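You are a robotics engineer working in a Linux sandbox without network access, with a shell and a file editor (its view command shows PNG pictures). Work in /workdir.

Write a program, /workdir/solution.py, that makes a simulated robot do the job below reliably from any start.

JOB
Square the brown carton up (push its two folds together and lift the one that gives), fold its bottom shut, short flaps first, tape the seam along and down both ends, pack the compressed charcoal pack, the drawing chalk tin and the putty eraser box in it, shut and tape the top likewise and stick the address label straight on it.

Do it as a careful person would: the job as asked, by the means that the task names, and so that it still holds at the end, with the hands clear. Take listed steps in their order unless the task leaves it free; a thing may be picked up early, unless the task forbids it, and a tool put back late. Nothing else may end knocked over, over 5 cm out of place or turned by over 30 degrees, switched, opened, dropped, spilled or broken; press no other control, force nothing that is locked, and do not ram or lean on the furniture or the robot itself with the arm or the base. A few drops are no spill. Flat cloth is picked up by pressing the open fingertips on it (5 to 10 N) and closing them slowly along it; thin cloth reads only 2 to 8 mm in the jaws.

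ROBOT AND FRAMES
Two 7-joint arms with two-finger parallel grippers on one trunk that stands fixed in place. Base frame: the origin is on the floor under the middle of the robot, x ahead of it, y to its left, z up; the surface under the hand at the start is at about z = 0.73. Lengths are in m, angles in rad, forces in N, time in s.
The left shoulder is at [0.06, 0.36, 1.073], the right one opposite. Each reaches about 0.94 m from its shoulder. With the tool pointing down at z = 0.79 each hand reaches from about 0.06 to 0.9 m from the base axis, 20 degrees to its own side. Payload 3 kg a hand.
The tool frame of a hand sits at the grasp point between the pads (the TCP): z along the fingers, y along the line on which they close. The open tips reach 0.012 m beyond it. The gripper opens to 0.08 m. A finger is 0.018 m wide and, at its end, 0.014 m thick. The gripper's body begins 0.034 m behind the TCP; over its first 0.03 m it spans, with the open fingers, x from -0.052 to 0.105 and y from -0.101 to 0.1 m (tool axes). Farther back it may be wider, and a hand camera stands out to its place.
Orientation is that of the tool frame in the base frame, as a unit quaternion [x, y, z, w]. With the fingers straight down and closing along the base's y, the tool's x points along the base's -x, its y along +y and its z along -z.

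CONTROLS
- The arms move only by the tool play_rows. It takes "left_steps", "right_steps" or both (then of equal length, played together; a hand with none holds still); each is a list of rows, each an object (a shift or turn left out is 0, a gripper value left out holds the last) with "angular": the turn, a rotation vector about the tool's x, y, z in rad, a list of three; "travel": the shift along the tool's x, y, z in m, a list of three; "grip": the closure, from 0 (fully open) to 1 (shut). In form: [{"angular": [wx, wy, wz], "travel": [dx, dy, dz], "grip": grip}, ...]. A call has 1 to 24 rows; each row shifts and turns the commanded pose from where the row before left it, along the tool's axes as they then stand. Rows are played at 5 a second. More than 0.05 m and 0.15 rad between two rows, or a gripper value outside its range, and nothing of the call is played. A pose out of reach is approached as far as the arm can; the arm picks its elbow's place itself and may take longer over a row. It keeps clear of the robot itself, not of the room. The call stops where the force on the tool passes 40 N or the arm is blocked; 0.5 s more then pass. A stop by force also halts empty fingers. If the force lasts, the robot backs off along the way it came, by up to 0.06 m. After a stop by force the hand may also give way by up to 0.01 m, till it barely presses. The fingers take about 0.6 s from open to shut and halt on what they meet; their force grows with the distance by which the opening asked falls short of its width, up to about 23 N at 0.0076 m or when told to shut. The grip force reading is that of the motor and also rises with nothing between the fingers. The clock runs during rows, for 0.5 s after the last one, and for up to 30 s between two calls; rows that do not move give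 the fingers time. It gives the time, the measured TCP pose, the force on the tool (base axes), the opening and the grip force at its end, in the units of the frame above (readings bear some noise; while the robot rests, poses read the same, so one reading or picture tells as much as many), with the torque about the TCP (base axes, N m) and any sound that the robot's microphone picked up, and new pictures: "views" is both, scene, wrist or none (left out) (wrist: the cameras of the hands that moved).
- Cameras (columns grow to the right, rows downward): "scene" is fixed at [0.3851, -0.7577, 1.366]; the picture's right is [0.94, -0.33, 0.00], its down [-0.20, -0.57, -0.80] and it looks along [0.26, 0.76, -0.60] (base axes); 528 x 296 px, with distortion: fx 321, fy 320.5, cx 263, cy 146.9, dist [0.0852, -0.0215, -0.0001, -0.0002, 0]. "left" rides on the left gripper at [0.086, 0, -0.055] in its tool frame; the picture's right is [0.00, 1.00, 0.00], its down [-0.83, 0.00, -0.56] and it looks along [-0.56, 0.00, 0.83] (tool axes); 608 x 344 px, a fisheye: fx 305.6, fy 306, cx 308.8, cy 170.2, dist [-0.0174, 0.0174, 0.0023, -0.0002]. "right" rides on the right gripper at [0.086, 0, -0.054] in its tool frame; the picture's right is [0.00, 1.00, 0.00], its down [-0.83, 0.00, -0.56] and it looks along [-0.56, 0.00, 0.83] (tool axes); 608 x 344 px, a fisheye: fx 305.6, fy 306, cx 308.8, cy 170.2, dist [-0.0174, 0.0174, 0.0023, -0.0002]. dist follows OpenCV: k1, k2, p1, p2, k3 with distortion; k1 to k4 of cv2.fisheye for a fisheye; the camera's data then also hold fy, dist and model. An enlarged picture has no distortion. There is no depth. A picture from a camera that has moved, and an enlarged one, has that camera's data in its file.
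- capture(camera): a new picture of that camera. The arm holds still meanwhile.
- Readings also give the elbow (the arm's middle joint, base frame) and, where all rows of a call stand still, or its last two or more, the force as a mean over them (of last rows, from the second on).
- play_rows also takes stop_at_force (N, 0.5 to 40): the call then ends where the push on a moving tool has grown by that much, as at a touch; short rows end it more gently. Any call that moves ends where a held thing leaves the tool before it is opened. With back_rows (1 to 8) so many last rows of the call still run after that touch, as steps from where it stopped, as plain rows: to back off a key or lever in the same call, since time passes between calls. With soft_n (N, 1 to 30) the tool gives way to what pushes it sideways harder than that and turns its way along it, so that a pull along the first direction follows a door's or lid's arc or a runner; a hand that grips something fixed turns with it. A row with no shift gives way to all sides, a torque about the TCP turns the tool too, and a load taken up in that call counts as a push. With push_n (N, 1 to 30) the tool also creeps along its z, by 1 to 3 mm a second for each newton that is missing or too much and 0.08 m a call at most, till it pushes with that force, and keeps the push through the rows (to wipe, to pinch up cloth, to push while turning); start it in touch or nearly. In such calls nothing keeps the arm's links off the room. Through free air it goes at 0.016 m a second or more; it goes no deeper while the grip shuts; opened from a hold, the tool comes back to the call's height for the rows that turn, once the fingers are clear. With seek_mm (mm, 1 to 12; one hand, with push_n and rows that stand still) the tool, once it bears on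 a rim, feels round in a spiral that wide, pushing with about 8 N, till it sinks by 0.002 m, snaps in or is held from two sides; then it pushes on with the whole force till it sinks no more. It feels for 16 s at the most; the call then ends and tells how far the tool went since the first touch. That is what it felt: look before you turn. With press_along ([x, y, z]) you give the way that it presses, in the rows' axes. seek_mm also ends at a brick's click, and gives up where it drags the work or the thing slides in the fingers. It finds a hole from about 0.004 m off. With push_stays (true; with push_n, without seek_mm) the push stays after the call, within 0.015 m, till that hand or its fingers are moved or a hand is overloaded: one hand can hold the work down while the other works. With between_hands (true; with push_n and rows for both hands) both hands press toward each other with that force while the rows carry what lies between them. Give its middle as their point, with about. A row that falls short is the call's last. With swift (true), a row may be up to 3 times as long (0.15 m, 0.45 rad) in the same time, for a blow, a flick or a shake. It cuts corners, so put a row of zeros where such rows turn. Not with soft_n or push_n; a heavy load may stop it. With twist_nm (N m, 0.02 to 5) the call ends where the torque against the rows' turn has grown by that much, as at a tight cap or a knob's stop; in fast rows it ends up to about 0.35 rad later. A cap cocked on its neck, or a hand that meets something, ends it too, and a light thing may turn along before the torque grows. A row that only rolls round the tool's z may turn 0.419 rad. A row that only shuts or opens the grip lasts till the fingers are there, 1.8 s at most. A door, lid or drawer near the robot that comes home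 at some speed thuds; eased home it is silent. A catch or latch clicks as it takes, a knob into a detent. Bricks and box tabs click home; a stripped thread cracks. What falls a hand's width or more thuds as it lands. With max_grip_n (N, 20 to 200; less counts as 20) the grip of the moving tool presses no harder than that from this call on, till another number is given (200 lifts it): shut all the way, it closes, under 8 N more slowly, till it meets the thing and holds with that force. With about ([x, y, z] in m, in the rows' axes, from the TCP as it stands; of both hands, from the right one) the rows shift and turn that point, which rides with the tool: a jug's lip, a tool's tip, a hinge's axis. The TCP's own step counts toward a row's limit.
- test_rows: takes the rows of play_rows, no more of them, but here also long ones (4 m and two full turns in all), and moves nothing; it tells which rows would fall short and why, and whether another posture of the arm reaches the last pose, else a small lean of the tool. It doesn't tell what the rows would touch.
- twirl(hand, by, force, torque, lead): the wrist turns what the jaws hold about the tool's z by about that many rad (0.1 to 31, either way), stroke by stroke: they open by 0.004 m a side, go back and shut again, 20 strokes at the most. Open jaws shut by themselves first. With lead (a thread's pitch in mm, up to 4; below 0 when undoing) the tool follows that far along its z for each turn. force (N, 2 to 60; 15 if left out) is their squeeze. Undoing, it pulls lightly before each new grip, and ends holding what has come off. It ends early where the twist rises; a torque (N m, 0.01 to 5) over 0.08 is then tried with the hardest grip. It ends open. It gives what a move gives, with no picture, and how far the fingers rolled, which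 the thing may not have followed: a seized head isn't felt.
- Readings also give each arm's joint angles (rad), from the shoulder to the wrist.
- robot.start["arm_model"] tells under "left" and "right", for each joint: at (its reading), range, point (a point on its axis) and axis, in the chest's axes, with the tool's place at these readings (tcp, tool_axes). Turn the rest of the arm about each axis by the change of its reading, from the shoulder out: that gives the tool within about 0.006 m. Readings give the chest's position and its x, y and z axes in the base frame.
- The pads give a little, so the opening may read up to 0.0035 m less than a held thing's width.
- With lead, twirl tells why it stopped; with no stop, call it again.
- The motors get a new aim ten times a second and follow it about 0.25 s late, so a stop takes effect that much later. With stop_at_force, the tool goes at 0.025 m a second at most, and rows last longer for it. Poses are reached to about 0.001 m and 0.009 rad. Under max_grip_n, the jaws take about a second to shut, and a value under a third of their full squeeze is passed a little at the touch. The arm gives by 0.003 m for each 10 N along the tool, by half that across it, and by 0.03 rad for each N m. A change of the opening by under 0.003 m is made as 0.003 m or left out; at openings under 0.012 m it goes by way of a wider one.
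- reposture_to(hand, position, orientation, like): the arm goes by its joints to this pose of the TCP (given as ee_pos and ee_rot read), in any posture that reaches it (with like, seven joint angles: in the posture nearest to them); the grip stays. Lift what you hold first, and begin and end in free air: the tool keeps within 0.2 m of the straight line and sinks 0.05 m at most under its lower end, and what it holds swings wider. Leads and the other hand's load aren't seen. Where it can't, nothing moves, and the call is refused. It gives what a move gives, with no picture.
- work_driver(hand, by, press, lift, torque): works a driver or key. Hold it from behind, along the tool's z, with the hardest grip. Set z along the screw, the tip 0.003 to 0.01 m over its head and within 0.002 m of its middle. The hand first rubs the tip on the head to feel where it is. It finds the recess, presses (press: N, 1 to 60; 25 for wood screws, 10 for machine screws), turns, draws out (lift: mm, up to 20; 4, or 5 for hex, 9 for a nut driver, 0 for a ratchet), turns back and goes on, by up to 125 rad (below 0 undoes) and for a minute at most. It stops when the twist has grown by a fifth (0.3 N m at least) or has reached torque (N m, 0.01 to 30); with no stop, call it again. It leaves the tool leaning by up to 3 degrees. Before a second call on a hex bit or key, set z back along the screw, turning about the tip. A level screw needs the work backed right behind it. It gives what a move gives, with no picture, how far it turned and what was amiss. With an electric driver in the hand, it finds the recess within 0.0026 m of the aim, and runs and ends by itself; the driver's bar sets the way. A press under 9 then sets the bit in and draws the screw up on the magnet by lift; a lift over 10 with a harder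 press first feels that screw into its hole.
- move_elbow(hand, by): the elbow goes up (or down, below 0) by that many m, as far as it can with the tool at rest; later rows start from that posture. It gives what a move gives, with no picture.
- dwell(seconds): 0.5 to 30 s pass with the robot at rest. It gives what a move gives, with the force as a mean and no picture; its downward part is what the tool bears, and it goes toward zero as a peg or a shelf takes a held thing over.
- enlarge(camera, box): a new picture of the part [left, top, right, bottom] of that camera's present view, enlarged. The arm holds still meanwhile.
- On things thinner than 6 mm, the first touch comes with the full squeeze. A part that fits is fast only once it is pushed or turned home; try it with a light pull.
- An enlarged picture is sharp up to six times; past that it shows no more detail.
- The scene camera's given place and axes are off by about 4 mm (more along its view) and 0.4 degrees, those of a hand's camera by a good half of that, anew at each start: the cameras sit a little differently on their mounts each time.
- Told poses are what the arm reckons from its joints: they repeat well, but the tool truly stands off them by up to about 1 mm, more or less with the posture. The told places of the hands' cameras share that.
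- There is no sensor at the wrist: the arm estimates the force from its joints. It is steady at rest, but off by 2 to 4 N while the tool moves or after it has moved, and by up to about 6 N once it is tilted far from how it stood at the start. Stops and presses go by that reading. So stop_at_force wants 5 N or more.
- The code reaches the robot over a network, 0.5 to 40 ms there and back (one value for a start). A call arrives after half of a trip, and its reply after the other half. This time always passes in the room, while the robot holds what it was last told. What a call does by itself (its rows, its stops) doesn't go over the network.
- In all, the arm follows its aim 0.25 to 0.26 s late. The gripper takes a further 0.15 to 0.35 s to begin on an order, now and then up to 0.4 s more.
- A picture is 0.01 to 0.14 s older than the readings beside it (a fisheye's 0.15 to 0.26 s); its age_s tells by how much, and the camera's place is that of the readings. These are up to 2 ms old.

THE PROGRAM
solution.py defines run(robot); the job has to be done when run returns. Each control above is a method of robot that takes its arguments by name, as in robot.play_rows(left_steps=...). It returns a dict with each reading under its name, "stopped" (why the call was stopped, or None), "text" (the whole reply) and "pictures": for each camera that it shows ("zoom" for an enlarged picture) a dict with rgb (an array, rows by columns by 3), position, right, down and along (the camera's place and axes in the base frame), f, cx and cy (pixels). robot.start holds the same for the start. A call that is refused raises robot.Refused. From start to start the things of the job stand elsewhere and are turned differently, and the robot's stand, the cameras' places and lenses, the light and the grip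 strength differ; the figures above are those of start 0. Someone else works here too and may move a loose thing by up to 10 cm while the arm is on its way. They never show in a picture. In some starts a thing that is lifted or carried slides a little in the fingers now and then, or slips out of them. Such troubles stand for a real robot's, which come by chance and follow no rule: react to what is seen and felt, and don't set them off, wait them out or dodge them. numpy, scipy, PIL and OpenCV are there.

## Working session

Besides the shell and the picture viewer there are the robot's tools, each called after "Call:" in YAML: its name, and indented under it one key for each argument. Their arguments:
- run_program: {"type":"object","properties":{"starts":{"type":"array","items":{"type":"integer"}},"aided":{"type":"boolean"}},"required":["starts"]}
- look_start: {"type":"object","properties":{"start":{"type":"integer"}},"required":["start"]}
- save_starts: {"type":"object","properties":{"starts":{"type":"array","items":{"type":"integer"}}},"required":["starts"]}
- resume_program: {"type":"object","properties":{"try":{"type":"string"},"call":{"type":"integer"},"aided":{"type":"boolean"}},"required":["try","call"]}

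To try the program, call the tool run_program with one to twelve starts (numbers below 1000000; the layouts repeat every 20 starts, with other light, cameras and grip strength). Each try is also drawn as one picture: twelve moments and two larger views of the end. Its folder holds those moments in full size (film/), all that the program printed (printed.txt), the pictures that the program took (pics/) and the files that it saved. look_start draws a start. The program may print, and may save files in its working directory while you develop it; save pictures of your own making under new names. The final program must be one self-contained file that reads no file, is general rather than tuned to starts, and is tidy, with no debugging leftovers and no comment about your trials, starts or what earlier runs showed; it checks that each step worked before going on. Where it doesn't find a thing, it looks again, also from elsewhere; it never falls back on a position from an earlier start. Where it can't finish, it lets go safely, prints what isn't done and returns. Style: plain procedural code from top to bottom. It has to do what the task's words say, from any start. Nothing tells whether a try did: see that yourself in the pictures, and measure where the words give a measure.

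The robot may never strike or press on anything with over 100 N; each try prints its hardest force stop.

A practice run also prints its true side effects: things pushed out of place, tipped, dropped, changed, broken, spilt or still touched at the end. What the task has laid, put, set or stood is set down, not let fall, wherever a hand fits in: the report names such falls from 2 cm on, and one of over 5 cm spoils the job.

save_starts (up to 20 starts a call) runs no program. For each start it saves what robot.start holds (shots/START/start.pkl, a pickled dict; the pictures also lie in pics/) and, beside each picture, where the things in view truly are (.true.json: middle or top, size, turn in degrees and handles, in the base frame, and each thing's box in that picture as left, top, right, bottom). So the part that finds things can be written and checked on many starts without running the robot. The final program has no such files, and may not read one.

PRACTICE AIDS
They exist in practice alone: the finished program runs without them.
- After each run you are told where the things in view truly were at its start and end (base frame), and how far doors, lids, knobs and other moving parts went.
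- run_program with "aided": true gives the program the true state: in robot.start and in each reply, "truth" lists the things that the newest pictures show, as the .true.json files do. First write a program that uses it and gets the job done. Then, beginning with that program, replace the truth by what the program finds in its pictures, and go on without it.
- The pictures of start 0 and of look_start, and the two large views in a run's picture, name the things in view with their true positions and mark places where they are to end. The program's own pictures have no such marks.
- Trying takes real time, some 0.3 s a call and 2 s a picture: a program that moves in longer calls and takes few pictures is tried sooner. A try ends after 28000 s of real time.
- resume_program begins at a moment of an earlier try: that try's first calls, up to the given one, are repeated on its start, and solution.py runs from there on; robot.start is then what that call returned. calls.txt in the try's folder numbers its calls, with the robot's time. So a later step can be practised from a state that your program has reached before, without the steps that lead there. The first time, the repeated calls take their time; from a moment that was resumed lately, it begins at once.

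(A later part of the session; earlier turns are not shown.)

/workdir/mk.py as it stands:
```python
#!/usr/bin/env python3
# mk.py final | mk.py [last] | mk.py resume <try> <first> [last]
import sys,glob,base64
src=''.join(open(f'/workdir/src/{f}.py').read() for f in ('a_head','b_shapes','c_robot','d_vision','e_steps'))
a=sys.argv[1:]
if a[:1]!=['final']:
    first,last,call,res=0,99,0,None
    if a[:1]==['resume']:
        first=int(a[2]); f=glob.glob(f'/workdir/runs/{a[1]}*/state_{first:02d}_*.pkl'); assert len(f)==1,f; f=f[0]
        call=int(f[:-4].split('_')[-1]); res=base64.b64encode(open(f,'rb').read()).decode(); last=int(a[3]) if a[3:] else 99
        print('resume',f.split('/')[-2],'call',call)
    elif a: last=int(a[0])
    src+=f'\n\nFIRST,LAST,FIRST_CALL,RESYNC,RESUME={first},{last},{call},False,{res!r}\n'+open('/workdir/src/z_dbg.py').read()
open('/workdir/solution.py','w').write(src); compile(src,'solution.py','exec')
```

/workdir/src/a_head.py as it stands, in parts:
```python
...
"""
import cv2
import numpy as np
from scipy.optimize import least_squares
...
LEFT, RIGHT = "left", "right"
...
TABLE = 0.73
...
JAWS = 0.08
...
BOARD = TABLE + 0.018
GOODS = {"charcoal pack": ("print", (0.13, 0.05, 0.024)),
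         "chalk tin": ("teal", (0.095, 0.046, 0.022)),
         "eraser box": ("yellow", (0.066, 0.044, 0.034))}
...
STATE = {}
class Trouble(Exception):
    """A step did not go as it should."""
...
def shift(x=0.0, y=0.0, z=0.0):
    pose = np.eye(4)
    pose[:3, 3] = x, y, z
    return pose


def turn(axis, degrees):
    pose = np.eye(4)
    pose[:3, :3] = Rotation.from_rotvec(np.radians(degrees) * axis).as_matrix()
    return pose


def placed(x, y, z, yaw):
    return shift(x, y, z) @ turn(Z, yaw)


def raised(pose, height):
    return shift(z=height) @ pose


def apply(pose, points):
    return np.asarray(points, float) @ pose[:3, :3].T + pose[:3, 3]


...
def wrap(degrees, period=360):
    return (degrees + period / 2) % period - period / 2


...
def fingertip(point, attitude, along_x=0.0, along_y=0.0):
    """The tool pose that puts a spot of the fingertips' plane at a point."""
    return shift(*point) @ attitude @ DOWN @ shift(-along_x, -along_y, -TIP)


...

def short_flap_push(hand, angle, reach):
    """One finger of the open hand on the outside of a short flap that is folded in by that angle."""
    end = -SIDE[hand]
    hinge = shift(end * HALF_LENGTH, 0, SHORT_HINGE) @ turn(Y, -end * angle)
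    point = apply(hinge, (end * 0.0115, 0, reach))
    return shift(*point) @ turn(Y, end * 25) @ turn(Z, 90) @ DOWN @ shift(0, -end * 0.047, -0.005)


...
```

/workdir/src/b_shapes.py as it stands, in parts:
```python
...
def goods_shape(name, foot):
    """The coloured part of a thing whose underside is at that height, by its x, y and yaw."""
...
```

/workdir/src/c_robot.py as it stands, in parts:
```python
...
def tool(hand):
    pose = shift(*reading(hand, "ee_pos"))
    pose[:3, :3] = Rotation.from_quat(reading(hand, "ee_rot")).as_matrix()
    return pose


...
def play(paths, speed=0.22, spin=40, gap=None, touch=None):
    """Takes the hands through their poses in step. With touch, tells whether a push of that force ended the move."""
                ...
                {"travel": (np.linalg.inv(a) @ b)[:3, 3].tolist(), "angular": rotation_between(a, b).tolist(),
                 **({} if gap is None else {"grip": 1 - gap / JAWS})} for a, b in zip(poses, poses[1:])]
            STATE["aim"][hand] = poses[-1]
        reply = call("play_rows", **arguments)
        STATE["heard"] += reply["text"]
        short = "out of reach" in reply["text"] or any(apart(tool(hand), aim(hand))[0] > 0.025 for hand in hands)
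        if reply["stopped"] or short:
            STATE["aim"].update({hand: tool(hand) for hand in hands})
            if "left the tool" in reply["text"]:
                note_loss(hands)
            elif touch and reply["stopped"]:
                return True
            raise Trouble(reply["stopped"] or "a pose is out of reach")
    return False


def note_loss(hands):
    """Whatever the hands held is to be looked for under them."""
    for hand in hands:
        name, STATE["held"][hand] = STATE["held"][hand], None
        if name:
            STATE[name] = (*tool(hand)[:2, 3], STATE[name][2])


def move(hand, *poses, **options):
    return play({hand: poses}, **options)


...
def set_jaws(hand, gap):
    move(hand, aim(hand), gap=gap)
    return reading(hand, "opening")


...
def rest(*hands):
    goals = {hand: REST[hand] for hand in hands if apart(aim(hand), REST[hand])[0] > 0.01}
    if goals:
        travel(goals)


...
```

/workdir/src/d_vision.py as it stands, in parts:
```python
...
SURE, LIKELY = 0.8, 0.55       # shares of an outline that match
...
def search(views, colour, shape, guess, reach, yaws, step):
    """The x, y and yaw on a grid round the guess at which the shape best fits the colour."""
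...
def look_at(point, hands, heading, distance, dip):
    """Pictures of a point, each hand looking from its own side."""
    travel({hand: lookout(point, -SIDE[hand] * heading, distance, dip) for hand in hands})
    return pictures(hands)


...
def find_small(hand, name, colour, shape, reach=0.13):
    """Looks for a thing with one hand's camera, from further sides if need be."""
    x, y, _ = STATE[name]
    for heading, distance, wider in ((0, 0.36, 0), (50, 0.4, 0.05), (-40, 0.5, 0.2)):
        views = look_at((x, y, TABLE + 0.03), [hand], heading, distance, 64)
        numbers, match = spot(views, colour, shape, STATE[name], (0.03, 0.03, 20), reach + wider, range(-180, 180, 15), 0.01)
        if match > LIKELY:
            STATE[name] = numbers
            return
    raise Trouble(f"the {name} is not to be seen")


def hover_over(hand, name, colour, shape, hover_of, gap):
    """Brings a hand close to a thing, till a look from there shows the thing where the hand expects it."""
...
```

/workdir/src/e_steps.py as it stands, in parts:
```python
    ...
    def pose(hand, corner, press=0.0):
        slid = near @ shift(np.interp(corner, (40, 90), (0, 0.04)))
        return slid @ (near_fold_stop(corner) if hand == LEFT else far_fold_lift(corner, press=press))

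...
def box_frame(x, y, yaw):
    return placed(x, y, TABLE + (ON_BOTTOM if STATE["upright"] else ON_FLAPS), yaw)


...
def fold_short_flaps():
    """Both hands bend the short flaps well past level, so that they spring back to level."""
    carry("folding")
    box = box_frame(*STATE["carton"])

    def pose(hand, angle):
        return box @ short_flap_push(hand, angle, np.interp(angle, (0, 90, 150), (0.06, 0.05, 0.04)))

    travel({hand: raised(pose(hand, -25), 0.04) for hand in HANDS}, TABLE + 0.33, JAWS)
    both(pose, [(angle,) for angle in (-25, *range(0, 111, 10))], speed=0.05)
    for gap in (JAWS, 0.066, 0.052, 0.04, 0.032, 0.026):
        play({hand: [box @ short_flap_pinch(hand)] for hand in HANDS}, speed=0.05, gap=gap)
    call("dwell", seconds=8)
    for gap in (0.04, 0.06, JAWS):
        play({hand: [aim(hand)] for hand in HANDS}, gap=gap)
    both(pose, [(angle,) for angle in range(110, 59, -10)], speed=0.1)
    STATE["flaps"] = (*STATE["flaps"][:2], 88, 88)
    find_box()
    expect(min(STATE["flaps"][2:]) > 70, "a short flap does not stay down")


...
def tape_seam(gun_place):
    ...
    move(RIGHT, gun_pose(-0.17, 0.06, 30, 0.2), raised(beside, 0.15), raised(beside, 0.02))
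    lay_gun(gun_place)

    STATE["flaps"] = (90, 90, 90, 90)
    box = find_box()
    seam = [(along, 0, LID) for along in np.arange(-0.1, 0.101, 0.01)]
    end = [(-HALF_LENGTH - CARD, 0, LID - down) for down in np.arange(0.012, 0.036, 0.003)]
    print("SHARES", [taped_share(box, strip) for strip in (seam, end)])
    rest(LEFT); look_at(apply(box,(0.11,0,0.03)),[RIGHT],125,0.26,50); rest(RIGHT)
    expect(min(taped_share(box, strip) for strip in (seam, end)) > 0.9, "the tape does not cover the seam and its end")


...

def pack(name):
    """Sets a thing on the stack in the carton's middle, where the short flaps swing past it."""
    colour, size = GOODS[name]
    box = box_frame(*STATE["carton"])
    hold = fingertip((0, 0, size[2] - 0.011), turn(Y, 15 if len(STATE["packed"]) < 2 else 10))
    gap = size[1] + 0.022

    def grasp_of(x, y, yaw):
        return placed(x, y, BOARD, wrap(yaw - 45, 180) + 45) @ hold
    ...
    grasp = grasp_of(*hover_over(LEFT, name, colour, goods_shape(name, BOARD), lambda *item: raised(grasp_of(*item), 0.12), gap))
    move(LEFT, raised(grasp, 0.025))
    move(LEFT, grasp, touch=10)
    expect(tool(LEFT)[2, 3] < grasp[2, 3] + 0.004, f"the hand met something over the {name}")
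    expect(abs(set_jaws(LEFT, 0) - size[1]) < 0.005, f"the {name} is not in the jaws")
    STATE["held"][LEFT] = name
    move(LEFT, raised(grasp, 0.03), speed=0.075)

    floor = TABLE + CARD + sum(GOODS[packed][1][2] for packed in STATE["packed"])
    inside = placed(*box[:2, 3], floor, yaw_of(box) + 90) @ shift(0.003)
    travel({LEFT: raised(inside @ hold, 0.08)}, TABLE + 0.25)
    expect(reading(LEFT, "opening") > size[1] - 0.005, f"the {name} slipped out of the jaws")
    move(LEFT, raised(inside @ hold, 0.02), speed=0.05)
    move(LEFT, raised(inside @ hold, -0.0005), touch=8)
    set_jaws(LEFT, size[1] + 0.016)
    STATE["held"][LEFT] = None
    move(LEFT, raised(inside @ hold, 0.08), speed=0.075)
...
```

```bash
cd /workdir && cat > ed.py <<'E'
def sub(f,a,b,n=1):
    s=open(f).read(); assert s.count(a)>=1,(f,a); assert n!=1 or s.count(a)==1,(f,a,s.count(a)); open(f,'w').write(s.replace(a,b))
def cut(f,a,b,new):
    s=open(f).read(); assert s.count(a)==1,(a,s.count(a)); i=s.index(a); j=s.index(b,i+1); open(f,'w').write(s[:i]+new+s[j:])
A,B,C,D,S=('/workdir/src/%s.py'%n for n in ('a_head','b_shapes','c_robot','d_vision','e_steps'))
E
python3 - <<'E'
from ed import *
sub(A,"import cv2\n","import re\n\nimport cv2\n")
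sub(C,'''            if "left the tool" in reply["text"]:
                note_loss(hands)
''','''            if "left the tool" in reply["text"]:
                if not any(STATE["held"][hand] for hand in hands):      # a flap has yielded to the jaws
                    rest_of_track = track[first - 1 + int(re.search(r"in row (\\d+)", reply["stopped"]).group(1)):]
                    return play(dict(zip(hands, zip(*rest_of_track))), speed, spin, gap, touch)
                note_loss(hands)
''')
sub(A,'''def short_flap_push(hand, angle, reach):''','''def short_flap_push(hand, angle):''')
sub(A,"(end * 0.0115, 0, reach)","(end * 0.0115, 0, 0.05)")
sub(S,"box @ short_flap_push(hand, angle, np.interp(angle, (0, 90, 150), (0.06, 0.05, 0.04)))","box @ short_flap_push(hand, angle)")
sub(S,"raised(pose(hand, -25), 0.04)","raised(pose(hand, -25), 0.05)")
sub(S,"(JAWS, 0.066, 0.052, 0.04, 0.032, 0.026)","(JAWS, 0.066, 0.052, 0.038, 0.0235)")
sub(D,'''            STATE[name] = numbers
            return
''','''            STATE[name] = numbers
            return views
''')
cut(S,"def pack(name):","    floor = TABLE",'''def goods_frame(name):
    x, y, yaw = STATE[name]
    return placed(x, y, BOARD, wrap(yaw - 45, 180) + 45)


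def way_clear(name, neighbours, margin):
    """The shortest shift of a thing, along its own axes, that leaves room for the fingers beside it."""
    length, width, _ = GOODS[name][1]
    needed = np.array([(x, side * (width / 2 + 0.027), 0) for x in (-0.012, 0.012) for side in (-1, 1)]
                      + [(x, side * (width / 2 - margin), 0) for x in np.linspace(-length / 2, length / 2, 5) for side in (-1, 1)])
    shifts = sorted(((x / 200, y / 200, 0) for x in range(-12, 13) for y in range(-10, 11)), key=np.linalg.norm)
    for step in shifts:
        spots = [apply(np.linalg.inv(goods_frame(other)) @ goods_frame(name), needed + step) for other in neighbours]
        if not any((np.abs(spot[:, :2]) < np.divide(GOODS[other][1][:2], 2) + margin).all(axis=1).any()
                   for spot, other in zip(spots, neighbours)):
            return step
    raise Trouble(f"there is no room to take the {name}")


def take_goods(name, hold):
    """Picks a thing up; where a neighbour is too close to it, first slides it clear under the fingertips."""
    colour, size = GOODS[name]

    def grasp_of(x, y, yaw):
        return shift(x, y, BOARD + 0.012) @ turn(Y, -3) @ placed(0, 0, -0.012, wrap(yaw - 45, 180) + 45) @ hold

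    for _ in range(3):
        views = find_small(LEFT, name, colour, goods_shape(name, BOARD))
        neighbours = []
        for other in GOODS:
            if other != name and other not in STATE["packed"]:
                numbers, match = spot(views, GOODS[other][0], goods_shape(other, BOARD), STATE[other], (0.03, 0.03, 20),
                                      0.13, range(-90, 90, 15), 0.01)
                if match > LIKELY:
                    STATE[other] = numbers
                    neighbours.append(other)
        grasp = grasp_of(*hover_over(LEFT, name, colour, goods_shape(name, BOARD),
                                     lambda *item: raised(grasp_of(*item), 0.12), size[1] + 0.022))
        if any(way_clear(name, neighbours, 0)):
            start = goods_frame(name) @ fingertip((0, 0, size[2] - 0.002), turn(Y, 0))
            end = goods_frame(name) @ fingertip(np.add(way_clear(name, neighbours, 0.006), (0, 0, size[2] - 0.002)), turn(Y, 0))
            move(LEFT, raised(start, 0.025), gap=0.004)
            move(LEFT, start, end, raised(end, 0.025), speed=0.025)
            continue
        move(LEFT, raised(grasp, 0.025))
        move(LEFT, grasp, touch=10)
        if tool(LEFT)[2, 3] < grasp[2, 3] + 0.004 and abs(set_jaws(LEFT, 0) - size[1]) < 0.005:
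            STATE["held"][LEFT] = name
            move(LEFT, raised(grasp, 0.03), speed=0.075)
            return
        set_jaws(LEFT, size[1] + 0.022)
    raise Trouble(f"the {name} does not come into the jaws")


def pack(name):
    """Sets a thing on the stack in the carton's middle, where the short flaps swing past it."""
    colour, size = GOODS[name]
    box = box_frame(*STATE["carton"])
    hold = fingertip((0, 0, size[2] - 0.011), turn(Y, 15 if len(STATE["packed"]) < 2 else 10))
    rest(RIGHT)
    take_goods(name, hold)

''')
sub(S,"fingertip((0, 0, size[2] - 0.002), turn(Y, 0))","fingertip((0, 0, size[2] - 0.002), shift())")
sub(S,"(0, 0, size[2] - 0.002)), turn(Y, 0))","(0, 0, size[2] - 0.002)), shift())")
sub(S,'''    rest(LEFT); look_at(apply(box,(0.11,0,0.03)),[RIGHT],125,0.26,50); rest(RIGHT)\n''','')
E
python3 mk.py
```

```text
(no output)
```

Call:
run_program:
  starts: [2,7,8,9,3,4,5,10]
  aided: true

```text
start 2: the program ran to its end; ended at 440 s after 232 calls; force stops 0; side effects: none; picture: runs/075_start2/film.png
truly, at the start (base frame, m): brown carton middle [0.698, -0.082, 0.732], turned -92.0 degrees; compressed charcoal pack middle [0.607, 0.13, 0.76], turned 88.0 degrees; brown carton inside top [0.658, -0.081, 0.813], turned -92.0 degrees; drawing chalk tin middle [0.696, 0.112, 0.759], turned 88.0 degrees; putty eraser box middle [0.69, 0.227, 0.765], turned 178.0 degrees; address label middle [0.818, 0.123, 0.805], turned -85.0 degrees; brown carton back bottom flap middle [0.607, -0.24, 0.741], turned to 0.0 degrees (shut 90.0, open 0.0); brown carton right bottom flap middle [0.61, -0.27, 0.735], turned to -0.0 degrees (shut 90.0, open 0.0); brown carton front bottom flap middle [0.611, -0.08, 0.732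], turned to 0.0 degrees (shut 90.0, open 0.0); brown carton left bottom flap middle [0.616, -0.05, 0.738], turned to 0.0 degrees (shut 90.0, open 0.0); order board middle [0.653, 0.158, 0.746], turned 88.0 degrees; brown carton back wall middle [0.693, -0.242, 0.741], turned to 178.0 degrees (shut 90.0, open 0.0); brown carton right wall middle [0.693, -0.272, 0.735], turned to 2.0 degrees (shut 90.0, open 0.0); brown carton left wall middle [0.699, -0.052, 0.738], turned to 2.0 degrees (shut 90.0, open 0.0); brown carton back top flap middle [0.78, -0.244, 0.741], turned to 0.0 degrees (shut 90.0, open 0.0); brown carton right top flap middle [0.775, -0.274, 0.735], turned to -0.0 degrees (shut 90.0, open 0.0)
truly, at the end (base frame, m): brown carton middle [0.569, -0.224, 0.777], turned 140.0 degrees; compressed charcoal pack middle [0.607, 0.13, 0.76], turned 88.0 degrees; brown carton inside top [0.622, -0.162, 0.738], turned 140.0 degrees; drawing chalk tin middle [0.696, 0.112, 0.759], turned 88.0 degrees; putty eraser box middle [0.69, 0.227, 0.765], turned 178.0 degrees; address label middle [0.818, 0.123, 0.805], turned -85.0 degrees; brown carton right top flap middle [0.533, -0.088, 0.86], turned to -0.0 degrees (shut 90.0, open 0.0); order board middle [0.653, 0.158, 0.746], turned 88.0 degrees; brown carton back top flap middle [0.689, -0.071, 0.85], turned to -49.2 degrees (shut 90.0, open 0.0); brown carton right wall middle [0.533, -0.088, 0.777], turned to 87.7 degrees (shut 90.0, open 0.0); brown carton front top flap middle [0.55, -0.248, 0.85], turned to -48.8 degrees (shut 90.0, open 0.0); red tape gun middle [0.718, -0.675, 0.759], turned 0.0 degrees
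truly, parts that move: brown carton back bottom flap turns from 90 (shut) to 0 (open) degrees: 0 at the start, -2.3 to 90.3 on the way, 90.1 at the end; brown carton right bottom flap turns from 90 (shut) to 0 (open) degrees: -0 at the start, -0 to 149 on the way, 89.9 at the end; brown carton front bottom flap turns from 90 (shut) to 0 (open) degrees: 0 at the start, 0 to 90.3 on the way, 90.2 at the end; brown carton left bottom flap turns from 90 (shut) to 0 (open) degrees: 0 at the start, 0 to 145.8 on the way, 89.9 at the end; brown carton back wall turns from 90 (shut) to 0 (open) degrees: 178 at the start, 45 to 178 on the way, 92.3 at the end; brown carton right wall turns from 90 (shut) to 0 (open) degrees: 2 at the start, 2 to 135 on the way, 87.7 at the end; brown carton left wall turns from 90 (shut) to 0 (open) degrees: 2 at the start, 2 to 135 on the way, 87.7 at the end; brown carton back top flap turns from 90 (shut) to 0 (open) degrees: 0 at the start, -85.4 to 1.6 on the way, -49.2 at the end
[10 #207] Trouble: the charcoal pack does not come into the jaws
[10 #230] Trouble: the charcoal pack does not come into the jaws
[10 #232] Not done: pack the charcoal pack; pack the chalk tin; pack the eraser box; fold the top's short flaps; fold the top's long flaps; tape the top; stick the label 
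[10 #232] end #232 t440 cpu 11

start 7: the program ran to its end; ended at 268 s after 141 calls; force stops 0; side effects: none; picture: runs/075_start7/film.png
truly, at the start (base frame, m): brown carton middle [0.543, -0.155, 0.732], turned -90.0 degrees; compressed charcoal pack middle [0.552, 0.13, 0.76], turned -90.0 degrees; brown carton inside top [0.503, -0.155, 0.813], turned -90.0 degrees; drawing chalk tin middle [0.462, 0.145, 0.759], turned -90.0 degrees; putty eraser box middle [0.472, 0.03, 0.765], turned 0.0 degrees; address label middle [0.66, 0.09, 0.805], turned -90.0 degrees; order board middle [0.507, 0.1, 0.746], turned -90.0 degrees; brown carton back wall middle [0.543, -0.315, 0.741], turned to 178.0 degrees (shut 90.0, open 0.0); brown carton back top flap middle [0.629, -0.315, 0.741], turned to 0.0 degrees (shut 90.0, open 0.0); brown carton right wall middle [0.543, -0.345, 0.735], turned to 2.0 degrees (shut 90.0, open 0.0); brown carton right top flap middle [0.626, -0.345, 0.735], turned to -0.0 degrees (shut 90.0, open 0.0); label feeder middle [0.686, 0.09, 0.767], turned -90.0 degrees; brown carton back bottom flap middle [0.457, -0.315, 0.741], turned to 0.0 degrees (shut 90.0, open 0.0); brown carton right bottom flap middle [0.461, -0.345, 0.735], turned to -0.0 degrees (shut 90.0, open 0.0); brown carton front top flap middle [0.629, -0.155, 0.732], turned to 0.0 degrees (shut 90.0, open 0.0); brown carton left wall middle [0.543, -0.125, 0.738], turned to 2.0 degrees (shut 90.0, open 0.0)
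truly, at the end (base frame, m): brown carton middle [0.597, -0.301, 0.856], turned -1.0 degrees; compressed charcoal pack middle [0.552, 0.13, 0.76], turned -90.0 degrees; brown carton inside top [0.599, -0.22, 0.896], turned -1.0 degrees; drawing chalk tin middle [0.462, 0.145, 0.759], turned -90.0 degrees; putty eraser box middle [0.472, 0.03, 0.765], turned 0.0 degrees; address label middle [0.66, 0.09, 0.805], turned -90.0 degrees; order board middle [0.507, 0.1, 0.746], turned -90.0 degrees; brown carton front bottom flap middle [0.598, -0.269, 0.927], turned to 52.9 degrees (shut 90.0, open 0.0); brown carton back bottom flap middle [0.606, -0.17, 0.927], turned to 53.1 degrees (shut 90.0, open 0.0); label feeder middle [0.686, 0.09, 0.767], turned -90.0 degrees; brown carton back wall middle [0.607, -0.138, 0.856], turned to 92.4 degrees (shut 90.0, open 0.0); brown carton left bottom flap middle [0.531, -0.22, 0.899], turned to 89.5 degrees (shut 90.0, open 0.0); brown carton left wall middle [0.49, -0.217, 0.856], turned to 87.6 degrees (shut 90.0, open 0.0); brown carton front top flap middle [0.597, -0.301, 0.77], turned to 0.5 degrees (shut 90.0, open 0.0)
truly, parts that move: brown carton back wall turns from 90 (shut) to 0 (open) degrees: 178 at the start, 45 to 178 on the way, 92.4 at the end; brown carton back top flap turns from 90 (shut) to 0 (open) degrees: 0 at the start, 0 to 1.2 on the way, 1.2 at the end; brown carton right wall turns from 90 (shut) to 0 (open) degrees: 2 at the start, 2 to 135 on the way, 87.6 at the end; brown carton right top flap turns from 90 (shut) to 0 (open) degrees: -0 at the start, -0 to -0 on the way, -0 at the end; brown carton back bottom flap turns from 90 (shut) to 0 (open) degrees: 0 at the start, -2.3 to 90.3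 on the way, 53.1 at the end; brown carton right bottom flap turns from 90 (shut) to 0 (open) degrees: -0 at the start, -0 to 149 on the way, 89.1 at the end; brown carton front top flap turns from 90 (shut) to 0 (open) degrees: 0 at the start, 0 to 1.2 on the way, 0.5 at the end; brown carton left wall turns from 90 (shut) to 0 (open) degrees: 2 at the start, 2 to 135 on the way, 87.6 at the end
[7 #127] Trouble: stopped in row 4 (right hand): the held thing left the tool; the commanded pose is now the measured one
[7 #139] Trouble: the tape gun is not to be seen
[7 #141] Not done: tape the bottom; turn the carton over; open the top; pack the charcoal pack; pack the chalk tin; pack the eraser box; fold the top's short flaps; fold 
[7 #141] end #141 t268 cpu 9

start 8: the program ran to its end; ended at 442 s after 234 calls; force stops 2, the hardest at 54 N; side effects: none; picture: runs/075_start8/film.png
truly, at the start (base frame, m): brown carton middle [0.643, -0.155, 0.732], turned -90.0 degrees; compressed charcoal pack middle [0.654, 0.12, 0.76], turned -95.0 degrees; brown carton inside top [0.603, -0.155, 0.813], turned -90.0 degrees; drawing chalk tin middle [0.565, 0.142, 0.759], turned -95.0 degrees; putty eraser box middle [0.566, 0.027, 0.765], turned -5.0 degrees; address label middle [0.775, 0.032, 0.805], turned -104.0 degrees; brown carton back bottom flap middle [0.557, -0.315, 0.741], turned to 0.0 degrees (shut 90.0, open 0.0); brown carton front bottom flap middle [0.557, -0.155, 0.732], turned to 0.0 degrees (shut 90.0, open 0.0); brown carton right bottom flap middle [0.561, -0.345, 0.735], turned to -0.0 degrees (shut 90.0, open 0.0); brown carton left bottom flap middle [0.561, -0.125, 0.738], turned to 0.0 degrees (shut 90.0, open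 0.0); order board middle [0.606, 0.094, 0.746], turned -95.0 degrees; brown carton back wall middle [0.643, -0.315, 0.741], turned to 178.0 degrees (shut 90.0, open 0.0); brown carton left wall middle [0.643, -0.125, 0.738], turned to 2.0 degrees (shut 90.0, open 0.0); brown carton back top flap middle [0.729, -0.315, 0.741], turned to 0.0 degrees (shut 90.0, open 0.0); brown carton front top flap middle [0.729, -0.155, 0.732], turned to 0.0 degrees (shut 90.0, open 0.0); brown carton left top flap middle [0.725, -0.125, 0.738], turned to 0.0 degrees (shut 90.0, open 0.0)
truly, at the end (base frame, m): brown carton middle [0.54, -0.246, 0.777], turned 139.0 degrees; compressed charcoal pack middle [0.59, -0.178, 0.746], turned -130.0 degrees; drawing chalk tin middle [0.59, -0.179, 0.769], turned -131.0 degrees; putty eraser box middle [0.566, 0.027, 0.765], turned -5.0 degrees; address label middle [0.775, 0.032, 0.805], turned -104.0 degrees; brown carton right top flap middle [0.506, -0.109, 0.86], turned to 0.9 degrees (shut 90.0, open 0.0); order board middle [0.606, 0.094, 0.746], turned -95.0 degrees; brown carton back top flap middle [0.661, -0.095, 0.85], turned to -48.1 degrees (shut 90.0, open 0.0); brown carton front top flap middle [0.52, -0.269, 0.85], turned to -48.4 degrees (shut 90.0, open 0.0); brown carton right wall middle [0.506, -0.109, 0.777], turned to 87.7 degrees (shut 90.0, open 0.0); red tape gun middle [0.664, -0.751, 0.759], turned 0.0 degrees; brown carton left top flap middle [0.676, -0.254, 0.86], turned to 0.0 degrees (shut 90.0, open 0.0)
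truly, parts that move: brown carton back bottom flap turns from 90 (shut) to 0 (open) degrees: 0 at the start, -2.5 to 90.3 on the way, 90 at the end; brown carton front bottom flap turns from 90 (shut) to 0 (open) degrees: 0 at the start, -0.1 to 90.3 on the way, 90.2 at the end; brown carton right bottom flap turns from 90 (shut) to 0 (open) degrees: -0 at the start, -0 to 147.7 on the way, 89.9 at the end; brown carton left bottom flap turns from 90 (shut) to 0 (open) degrees: 0 at the start, 0 to 148.8 on the way, 89.9 at the end; brown carton back wall turns from 90 (shut) to 0 (open) degrees: 178 at the start, 45 to 178 on the way, 92.3 at the end; brown carton left wall turns from 90 (shut) to 0 (open) degrees: 2 at the start, 2 to 135 on the way, 87.7 at the end; brown carton back top flap turns from 90 (shut) to 0 (open) degrees: 0 at the start, -84.1 to 1.3 on the way, -48.1 at the end; brown carton front top flap turns from 90 (shut) to 0 (open) degrees: 0 at the start, -84.7 to 2.1 on the way, -48.4 at the end
[12 #225] Trouble: stopped in row 3 (left hand): the force on the tool passed its limit at 43 N (the readings are from after the stop); the commanded pose is now the meas
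[12 #232] Trouble: stopped in row 3 (left hand): the force on the tool passed its limit at 54 N (the readings are from after the stop); the commanded pose is now the meas
[12 #234] Not done: pack the eraser box; fold the top's short flaps; fold the top's long flaps; tape the top; stick the label on; take the hands clear
[12 #234] end #234 t442 cpu 11

start 9: the program ran to its end; ended at 657 s after 346 calls; force stops 0; side effects: none; picture: runs/075_start9/film.png
truly, at the start (base frame, m): brown carton middle [0.593, -0.055, 0.732], turned -90.0 degrees; compressed charcoal pack middle [0.596, 0.223, 0.76], turned -84.0 degrees; brown carton inside top [0.553, -0.055, 0.813], turned -90.0 degrees; drawing chalk tin middle [0.505, 0.229, 0.759], turned -84.0 degrees; putty eraser box middle [0.527, 0.115, 0.765], turned 6.0 degrees; address label middle [0.729, 0.216, 0.805], turned -63.0 degrees; brown carton back wall middle [0.593, -0.215, 0.741], turned to 178.0 degrees (shut 90.0, open 0.0); brown carton back bottom flap middle [0.507, -0.215, 0.741], turned to 0.0 degrees (shut 90.0, open 0.0); brown carton left wall middle [0.593, -0.025, 0.738], turned to 2.0 degrees (shut 90.0, open 0.0); brown carton front bottom flap middle [0.507, -0.055, 0.732], turned to 0.0 degrees (shut 90.0, open 0.0); brown carton right wall middle [0.593, -0.245, 0.735], turned to 2.0 degrees (shut 90.0, open 0.0); brown carton back top flap middle [0.679, -0.215, 0.741], turned to 0.0 degrees (shut 90.0, open 0.0); brown carton left bottom flap middle [0.511, -0.025, 0.738], turned to 0.0 degrees (shut 90.0, open 0.0); brown carton right bottom flap middle [0.511, -0.245, 0.735], turned to -0.0 degrees (shut 90.0, open 0.0); brown carton front top flap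 middle [0.679, -0.055, 0.732], turned to 0.0 degrees (shut 90.0, open 0.0); brown carton left top flap middle [0.675, -0.025, 0.738], turned to 0.0 degrees (shut 90.0, open 0.0)
truly, at the end (base frame, m): brown carton middle [0.627, -0.252, 0.777], turned -180.0 degrees; address label middle [0.612, -0.132, 0.825], turned -90.0 degrees; order board middle [0.554, 0.188, 0.746], turned -84.0 degrees; red tape gun middle [0.662, -0.454, 0.759], turned 16.0 degrees; brown carton back top flap middle [0.62, -0.129, 0.823], turned to 90.3 degrees (shut 90.0, open 0.0); brown carton back wall middle [0.62, -0.088, 0.777], turned to 92.4 degrees (shut 90.0, open 0.0); label feeder middle [0.752, 0.228, 0.767], turned -63.0 degrees; brown carton right top flap middle [0.552, -0.169, 0.819], turned to 90.0 degrees (shut 90.0, open 0.0)
truly, parts that move: brown carton back wall turns from 90 (shut) to 0 (open) degrees: 178 at the start, 45 to 178 on the way, 92.4 at the end; brown carton back bottom flap turns from 90 (shut) to 0 (open) degrees: 0 at the start, -2.3 to 90.3 on the way, 90 at the end; brown carton left wall turns from 90 (shut) to 0 (open) degrees: 2 at the start, 2 to 135 on the way, 87.6 at the end; brown carton front bottom flap turns from 90 (shut) to 0 (open) degrees: 0 at the start, 0 to 90.3 on the way, 90 at the end; brown carton right wall turns from 90 (shut) to 0 (open) degrees: 2 at the start, 2 to 135 on the way, 87.6 at the end; brown carton back top flap turns from 90 (shut) to 0 (open) degrees: 0 at the start, -85.2 to 90.3 on the way, 90.3 at the end; brown carton left bottom flap turns from 90 (shut) to 0 (open) degrees: 0 at the start, 0 to 148.1 on the way, 89.7 at the end; brown carton right bottom flap turns from 90 (shut) to 0 (open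) degrees: -0 at the start, -0 to 149.1 on the way, 89.7 at the end
[17 #346] The carton is packed, taped and labelled.
[17 #346] end #346 t657 cpu 15

start 3: the program ran to its end; ended at 695 s after 366 calls; force stops 0; side effects: none; picture: runs/075_start3/film.png
truly, at the start (base frame, m): brown carton middle [0.541, -0.174, 0.732], turned -82.0 degrees; compressed charcoal pack middle [0.55, 0.145, 0.76], turned -88.0 degrees; brown carton inside top [0.502, -0.179, 0.813], turned -82.0 degrees; drawing chalk tin middle [0.459, 0.157, 0.759], turned -88.0 degrees; putty eraser box middle [0.473, 0.043, 0.765], turned 2.0 degrees; address label middle [0.663, 0.122, 0.805], turned -104.0 degrees; label feeder middle [0.688, 0.115, 0.767], turned -104.0 degrees; order board middle [0.506, 0.114, 0.746], turned -88.0 degrees; brown carton back wall middle [0.564, -0.332, 0.741], turned to 178.0 degrees (shut 90.0, open 0.0); brown carton back top flap middle [0.649, -0.32, 0.741], turned to 0.0 degrees (shut 90.0, open 0.0); brown carton right wall middle [0.568, -0.362, 0.735], turned to 2.0 degrees (shut 90.0, open 0.0); brown carton back bottom flap middle [0.478, -0.344, 0.741], turned to 0.0 degrees (shut 90.0, open 0.0); brown carton left wall middle [0.537, -0.144, 0.738], turned to 2.0 degrees (shut 90.0, open 0.0); brown carton front top flap middle [0.627, -0.162, 0.732], turned to 0.0 degrees (shut 90.0, open 0.0); brown carton left top flap middle [0.618, -0.132, 0.738], turned to 0.0 degrees (shut 90.0, open 0.0); brown carton right bottom flap middle [0.486, -0.374, 0.735], turned to -0.0 degrees (shut 90.0, open 0.0)
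truly, at the end (base frame, m): brown carton middle [0.624, -0.292, 0.777], turned -180.0 degrees; address label middle [0.621, -0.17, 0.825], turned -90.0 degrees; order board middle [0.506, 0.114, 0.746], turned -88.0 degrees; red tape gun middle [0.598, -0.519, 0.759], turned 13.0 degrees; label feeder middle [0.688, 0.115, 0.767], turned -104.0 degrees
truly, parts that move: brown carton back wall turns from 90 (shut) to 0 (open) degrees: 178 at the start, 45 to 178 on the way, 92.4 at the end; brown carton back top flap turns from 90 (shut) to 0 (open) degrees: 0 at the start, -83.5 to 90.3 on the way, 90.3 at the end; brown carton right wall turns from 90 (shut) to 0 (open) degrees: 2 at the start, 2 to 135 on the way, 87.6 at the end; brown carton back bottom flap turns from 90 (shut) to 0 (open) degrees: 0 at the start, -2.3 to 90.3 on the way, 90 at the end; brown carton left wall turns from 90 (shut) to 0 (open) degrees: 2 at the start, 2 to 135 on the way, 87.6 at the end; brown carton front top flap turns from 90 (shut) to 0 (open) degrees: 0 at the start, -85.2 to 90.3 on the way, 90.2 at the end; brown carton left top flap turns from 90 (shut) to 0 (open) degrees: 0 at the start, 0 to 149.8 on the way, 90.2 at the end; brown carton right bottom flap turns from 90 (shut) to 0 (open) degrees: -0 at the start, -0 to 149.3 on the way, 89.7 at the end
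[12 #235] Trouble: stopped in row 3 (left hand): the held thing left the tool; the commanded pose is now the measured one
[17 #366] The carton is packed, taped and labelled.
[17 #366] end #366 t695 cpu 14

start 4: the program ran to its end; ended at 315 s after 173 calls; force stops 0; side effects: none; picture: runs/075_start4/film.png
truly, at the start (base frame, m): brown carton middle [0.542, -0.07, 0.732], turned -95.0 degrees; compressed charcoal pack middle [0.57, 0.223, 0.76], turned -84.0 degrees; brown carton inside top [0.503, -0.067, 0.813], turned -95.0 degrees; drawing chalk tin middle [0.479, 0.229, 0.759], turned -84.0 degrees; putty eraser box middle [0.5, 0.115, 0.765], turned 6.0 degrees; address label middle [0.685, 0.222, 0.805], turned -95.0 degrees; brown carton back wall middle [0.528, -0.229, 0.741], turned to 178.0 degrees (shut 90.0, open 0.0); brown carton back bottom flap middle [0.442, -0.222, 0.741], turned to 0.0 degrees (shut 90.0, open 0.0); brown carton right wall middle [0.526, -0.26, 0.735], turned to 2.0 degrees (shut 90.0, open 0.0); brown carton right bottom flap middle [0.444, -0.252, 0.735], turned to -0.0 degrees (shut 90.0, open 0.0); brown carton back top flap middle [0.614, -0.237, 0.741], turned to 0.0 degrees (shut 90.0, open 0.0); brown carton right top flap middle [0.608, -0.267, 0.735], turned to -0.0 degrees (shut 90.0, open 0.0); brown carton front bottom flap middle [0.456, -0.062, 0.732], turned to 0.0 degrees (shut 90.0, open 0.0); brown carton left wall middle [0.545, -0.04, 0.738], turned to 2.0 degrees (shut 90.0, open 0.0); brown carton left bottom flap middle [0.463, -0.033, 0.738], turned to 0.0 degrees (shut 90.0, open 0.0); brown carton front top flap middle [0.628, -0.078, 0.732], turned to 0.0 degrees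 (shut 90.0, open 0.0)
truly, at the end (base frame, m): brown carton middle [0.598, -0.25, 0.856], turned -1.0 degrees; compressed charcoal pack middle [0.57, 0.223, 0.76], turned -84.0 degrees; brown carton inside top [0.599, -0.169, 0.896], turned -1.0 degrees; drawing chalk tin middle [0.479, 0.229, 0.759], turned -84.0 degrees; putty eraser box middle [0.5, 0.115, 0.765], turned 6.0 degrees; address label middle [0.685, 0.222, 0.805], turned -95.0 degrees; brown carton back bottom flap middle [0.606, -0.119, 0.926], turned to 53.4 degrees (shut 90.0, open 0.0); order board middle [0.528, 0.189, 0.746], turned -84.0 degrees; red tape gun middle [0.571, -0.655, 0.759], turned 0.0 degrees; brown carton back wall middle [0.606, -0.087, 0.856], turned to 92.4 degrees (shut 90.0, open 0.0); brown carton left bottom flap middle [0.531, -0.169, 0.899], turned to 89.4 degrees (shut 90.0, open 0.0); brown carton left wall middle [0.49, -0.167, 0.856], turned to 87.6 degrees (shut 90.0, open 0.0); label feeder middle [0.711, 0.22, 0.767], turned -95.0 degrees; brown carton front bottom flap middle [0.598, -0.218, 0.926], turned to 53.3 degrees (shut 90.0, open 0.0); brown carton right bottom flap middle [0.673, -0.168, 0.898], turned to 90.5 degrees (shut 90.0, open 0.0); brown carton back top flap middle [0.606, -0.087, 0.77], turned to 1.0 degrees (shut 90.0, open 0.0)
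truly, parts that move: brown carton back wall turns from 90 (shut) to 0 (open) degrees: 178 at the start, 45 to 178 on the way, 92.4 at the end; brown carton back bottom flap turns from 90 (shut) to 0 (open) degrees: 0 at the start, -2.3 to 90.3 on the way, 53.4 at the end; brown carton right wall turns from 90 (shut) to 0 (open) degrees: 2 at the start, 2 to 135 on the way, 87.6 at the end; brown carton right bottom flap turns from 90 (shut) to 0 (open) degrees: -0 at the start, -0 to 150.8 on the way, 90.5 at the end; brown carton back top flap turns from 90 (shut) to 0 (open) degrees: 0 at the start, 0 to 1 on the way, 1 at the end; brown carton right top flap turns from 90 (shut) to 0 (open) degrees: -0 at the start, -0 to -0 on the way, -0 at the end; brown carton front bottom flap turns from 90 (shut) to 0 (open) degrees: 0 at the start, -0.1 to 90.3 on the way, 53.3 at the end; brown carton left wall turns from 90 (shut) to 0 (open) degrees: 2 at the start, 2 to 135 on the way, 87.6 at the end
[7 #135] Trouble: the roller does not meet the carton
[7 #166] Trouble: the tape gun has twisted in the jaws
[7 #173] Not done: tape the bottom; turn the carton over; open the top; pack the charcoal pack; pack the chalk tin; pack the eraser box; fold the top's short flaps; fold 
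[7 #173] end #173 t315 cpu 8

start 5: the program ran to its end; ended at 457 s after 244 calls; force stops 0; side effects: none; picture: runs/075_start5/film.png
truly, at the start (base frame, m): brown carton middle [0.684, -0.128, 0.732], turned -107.0 degrees; compressed charcoal pack middle [0.567, 0.132, 0.76], turned 92.0 degrees; brown carton inside top [0.646, -0.116, 0.813], turned -107.0 degrees; drawing chalk tin middle [0.658, 0.12, 0.759], turned 92.0 degrees; putty eraser box middle [0.644, 0.235, 0.765], turned -178.0 degrees; address label middle [0.784, 0.107, 0.805], turned -120.0 degrees; order board middle [0.611, 0.164, 0.746], turned 92.0 degrees; brown carton back bottom flap middle [0.554, -0.255, 0.741], turned to 0.0 degrees (shut 90.0, open 0.0); brown carton right bottom flap middle [0.549, -0.285, 0.735], turned to -0.0 degrees (shut 90.0, open 0.0); brown carton back wall middle [0.636, -0.28, 0.741], turned to 178.0 degrees (shut 90.0, open 0.0); brown carton front bottom flap middle [0.602, -0.102, 0.732], turned to 0.0 degrees (shut 90.0, open 0.0); brown carton left bottom flap middle [0.614, -0.074, 0.738], turned to 0.0 degrees (shut 90.0, open 0.0); brown carton right wall middle [0.627, -0.309, 0.735], turned to 2.0 degrees (shut 90.0, open 0.0); brown carton left wall middle [0.693, -0.099, 0.738], turned to 2.0 degrees (shut 90.0, open 0.0); label feeder middle [0.807, 0.094, 0.767], turned -120.0 degrees; brown carton back top flap middle [0.719, -0.306, 0.741], turned to 0.0 degrees (shut 90.0, open 0.0)
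truly, at the end (base frame, m): brown carton middle [0.54, -0.225, 0.777], turned 141.0 degrees; compressed charcoal pack middle [0.567, 0.132, 0.76], turned 92.0 degrees; brown carton inside top [0.591, -0.162, 0.738], turned 141.0 degrees; drawing chalk tin middle [0.658, 0.12, 0.759], turned 92.0 degrees; putty eraser box middle [0.644, 0.235, 0.765], turned -178.0 degrees; address label middle [0.784, 0.107, 0.805], turned -120.0 degrees; brown carton right top flap middle [0.502, -0.089, 0.86], turned to 0.0 degrees (shut 90.0, open 0.0); order board middle [0.611, 0.164, 0.746], turned 92.0 degrees; brown carton back top flap middle [0.658, -0.071, 0.85], turned to -48.9 degrees (shut 90.0, open 0.0); brown carton right wall middle [0.503, -0.089, 0.777], turned to 87.6 degrees (shut 90.0, open 0.0); red tape gun middle [0.665, -0.67, 0.759], turned 0.0 degrees; brown carton front top flap middle [0.52, -0.249, 0.849], turned to -49.7 degrees (shut 90.0, open 0.0); brown carton back wall middle [0.638, -0.095, 0.777], turned to 92.4 degrees (shut 90.0, open 0.0)
truly, parts that move: brown carton back bottom flap turns from 90 (shut) to 0 (open) degrees: 0 at the start, -2.3 to 90.3 on the way, 90.1 at the end; brown carton right bottom flap turns from 90 (shut) to 0 (open) degrees: -0 at the start, -0 to 148.2 on the way, 89.9 at the end; brown carton back wall turns from 90 (shut) to 0 (open) degrees: 178 at the start, 45 to 178 on the way, 92.4 at the end; brown carton front bottom flap turns from 90 (shut) to 0 (open) degrees: 0 at the start, 0 to 90.3 on the way, 90.2 at the end; brown carton left bottom flap turns from 90 (shut) to 0 (open) degrees: 0 at the start, 0 to 148.5 on the way, 89.9 at the end; brown carton right wall turns from 90 (shut) to 0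 (open) degrees: 2 at the start, 2 to 135 on the way, 87.6 at the end; brown carton left wall turns from 90 (shut) to 0 (open) degrees: 2 at the start, 2 to 135 on the way, 87.6 at the end; brown carton back top flap turns from 90 (shut) to 0 (open) degrees: 0 at the start, -85 to 1.1 on the way, -48.9 at the end
[10 #219] Trouble: the charcoal pack does not come into the jaws
[10 #242] Trouble: the charcoal pack does not come into the jaws
[10 #244] Not done: pack the charcoal pack; pack the chalk tin; pack the eraser box; fold the top's short flaps; fold the top's long flaps; tape the top; stick the label 
[10 #244] end #244 t457 cpu 11

start 10: the program ran to its end; ended at 433 s after 235 calls; force stops 2, the hardest at 48 N; side effects: none; picture: runs/075_start10/film.png
truly, at the start (base frame, m): brown carton middle [0.593, -0.133, 0.732], turned -82.0 degrees; compressed charcoal pack middle [0.599, 0.142, 0.76], turned -89.0 degrees; brown carton inside top [0.554, -0.138, 0.813], turned -82.0 degrees; drawing chalk tin middle [0.509, 0.156, 0.759], turned -89.0 degrees; putty eraser box middle [0.52, 0.041, 0.765], turned 1.0 degrees; address label middle [0.727, 0.119, 0.805], turned -81.0 degrees; brown carton back bottom flap middle [0.529, -0.303, 0.741], turned to 0.0 degrees (shut 90.0, open 0.0); brown carton back wall middle [0.614, -0.292, 0.741], turned to 178.0 degrees (shut 90.0, open 0.0); order board middle [0.554, 0.112, 0.746], turned -89.0 degrees; brown carton front bottom flap middle [0.508, -0.145, 0.732], turned to 0.0 degrees (shut 90.0, open 0.0); brown carton back top flap middle [0.7, -0.28, 0.741], turned to 0.0 degrees (shut 90.0, open 0.0); brown carton left bottom flap middle [0.507, -0.114, 0.738], turned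 to 0.0 degrees (shut 90.0, open 0.0); brown carton left wall middle [0.589, -0.103, 0.738], turned to 2.0 degrees (shut 90.0, open 0.0); brown carton front top flap middle [0.679, -0.122, 0.732], turned to 0.0 degrees (shut 90.0, open 0.0); brown carton left top flap middle [0.671, -0.092, 0.738], turned to 0.0 degrees (shut 90.0, open 0.0); label feeder middle [0.753, 0.124, 0.767], turned -81.0 degrees
truly, at the end (base frame, m): brown carton middle [0.54, -0.226, 0.777], turned 140.0 degrees; compressed charcoal pack middle [0.593, -0.159, 0.746], turned -130.0 degrees; drawing chalk tin middle [0.592, -0.159, 0.769], turned -130.0 degrees; putty eraser box middle [0.52, 0.041, 0.765], turned 1.0 degrees; address label middle [0.727, 0.119, 0.805], turned -81.0 degrees; brown carton right top flap middle [0.504, -0.09, 0.86], turned to 1.5 degrees (shut 90.0, open 0.0); order board middle [0.554, 0.112, 0.746], turned -89.0 degrees; brown carton back top flap middle [0.659, -0.073, 0.85], turned to -48.7 degrees (shut 90.0, open 0.0); red tape gun middle [0.611, -0.72, 0.759], turned 0.0 degrees; brown carton right wall middle [0.504, -0.09, 0.777], turned to 87.6 degrees (shut 90.0, open 0.0); brown carton front top flap middle [0.52, -0.25, 0.849], turned to -49.6 degrees (shut 90.0, open 0.0); label feeder middle [0.753, 0.124, 0.767], turned -81.0 degrees; brown carton back wall middle [0.639, -0.097, 0.777], turned to 92.4 degrees (shut 90.0, open 0.0)
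truly, parts that move: brown carton back bottom flap turns from 90 (shut) to 0 (open) degrees: 0 at the start, -2.4 to 90.3 on the way, 90.1 at the end; brown carton back wall turns from 90 (shut) to 0 (open) degrees: 178 at the start, 45 to 178 on the way, 92.4 at the end; brown carton front bottom flap turns from 90 (shut) to 0 (open) degrees: 0 at the start, 0 to 90.3 on the way, 90.1 at the end; brown carton back top flap turns from 90 (shut) to 0 (open) degrees: 0 at the start, -85 to 1.5 on the way, -48.7 at the end; brown carton left bottom flap turns from 90 (shut) to 0 (open) degrees: 0 at the start, 0 to 151.6 on the way, 89.9 at the end; brown carton left wall turns from 90 (shut) to 0 (open) degrees: 2 at the start, 2 to 135 on the way, 87.6 at the end; brown carton front top flap turns from 90 (shut) to 0 (open) degrees: 0 at the start, -86.5 to 1.9 on the way, -49.6 at the end; brown carton left top flap turns from 90 (shut) to 0 (open) degrees: 0 at the start, 0 to 0 on the way, 0 at the end
[12 #226] Trouble: stopped in row 3 (left hand): the force on the tool passed its limit at 41 N (the readings are from after the stop); the commanded pose is now the meas
[12 #233] Trouble: stopped in row 3 (left hand): the force on the tool passed its limit at 48 N (the readings are from after the stop); the commanded pose is now the meas
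[12 #235] Not done: pack the eraser box; fold the top's short flaps; fold the top's long flaps; tape the top; stick the label on; take the hands clear
[12 #235] end #235 t433 cpu 11
```

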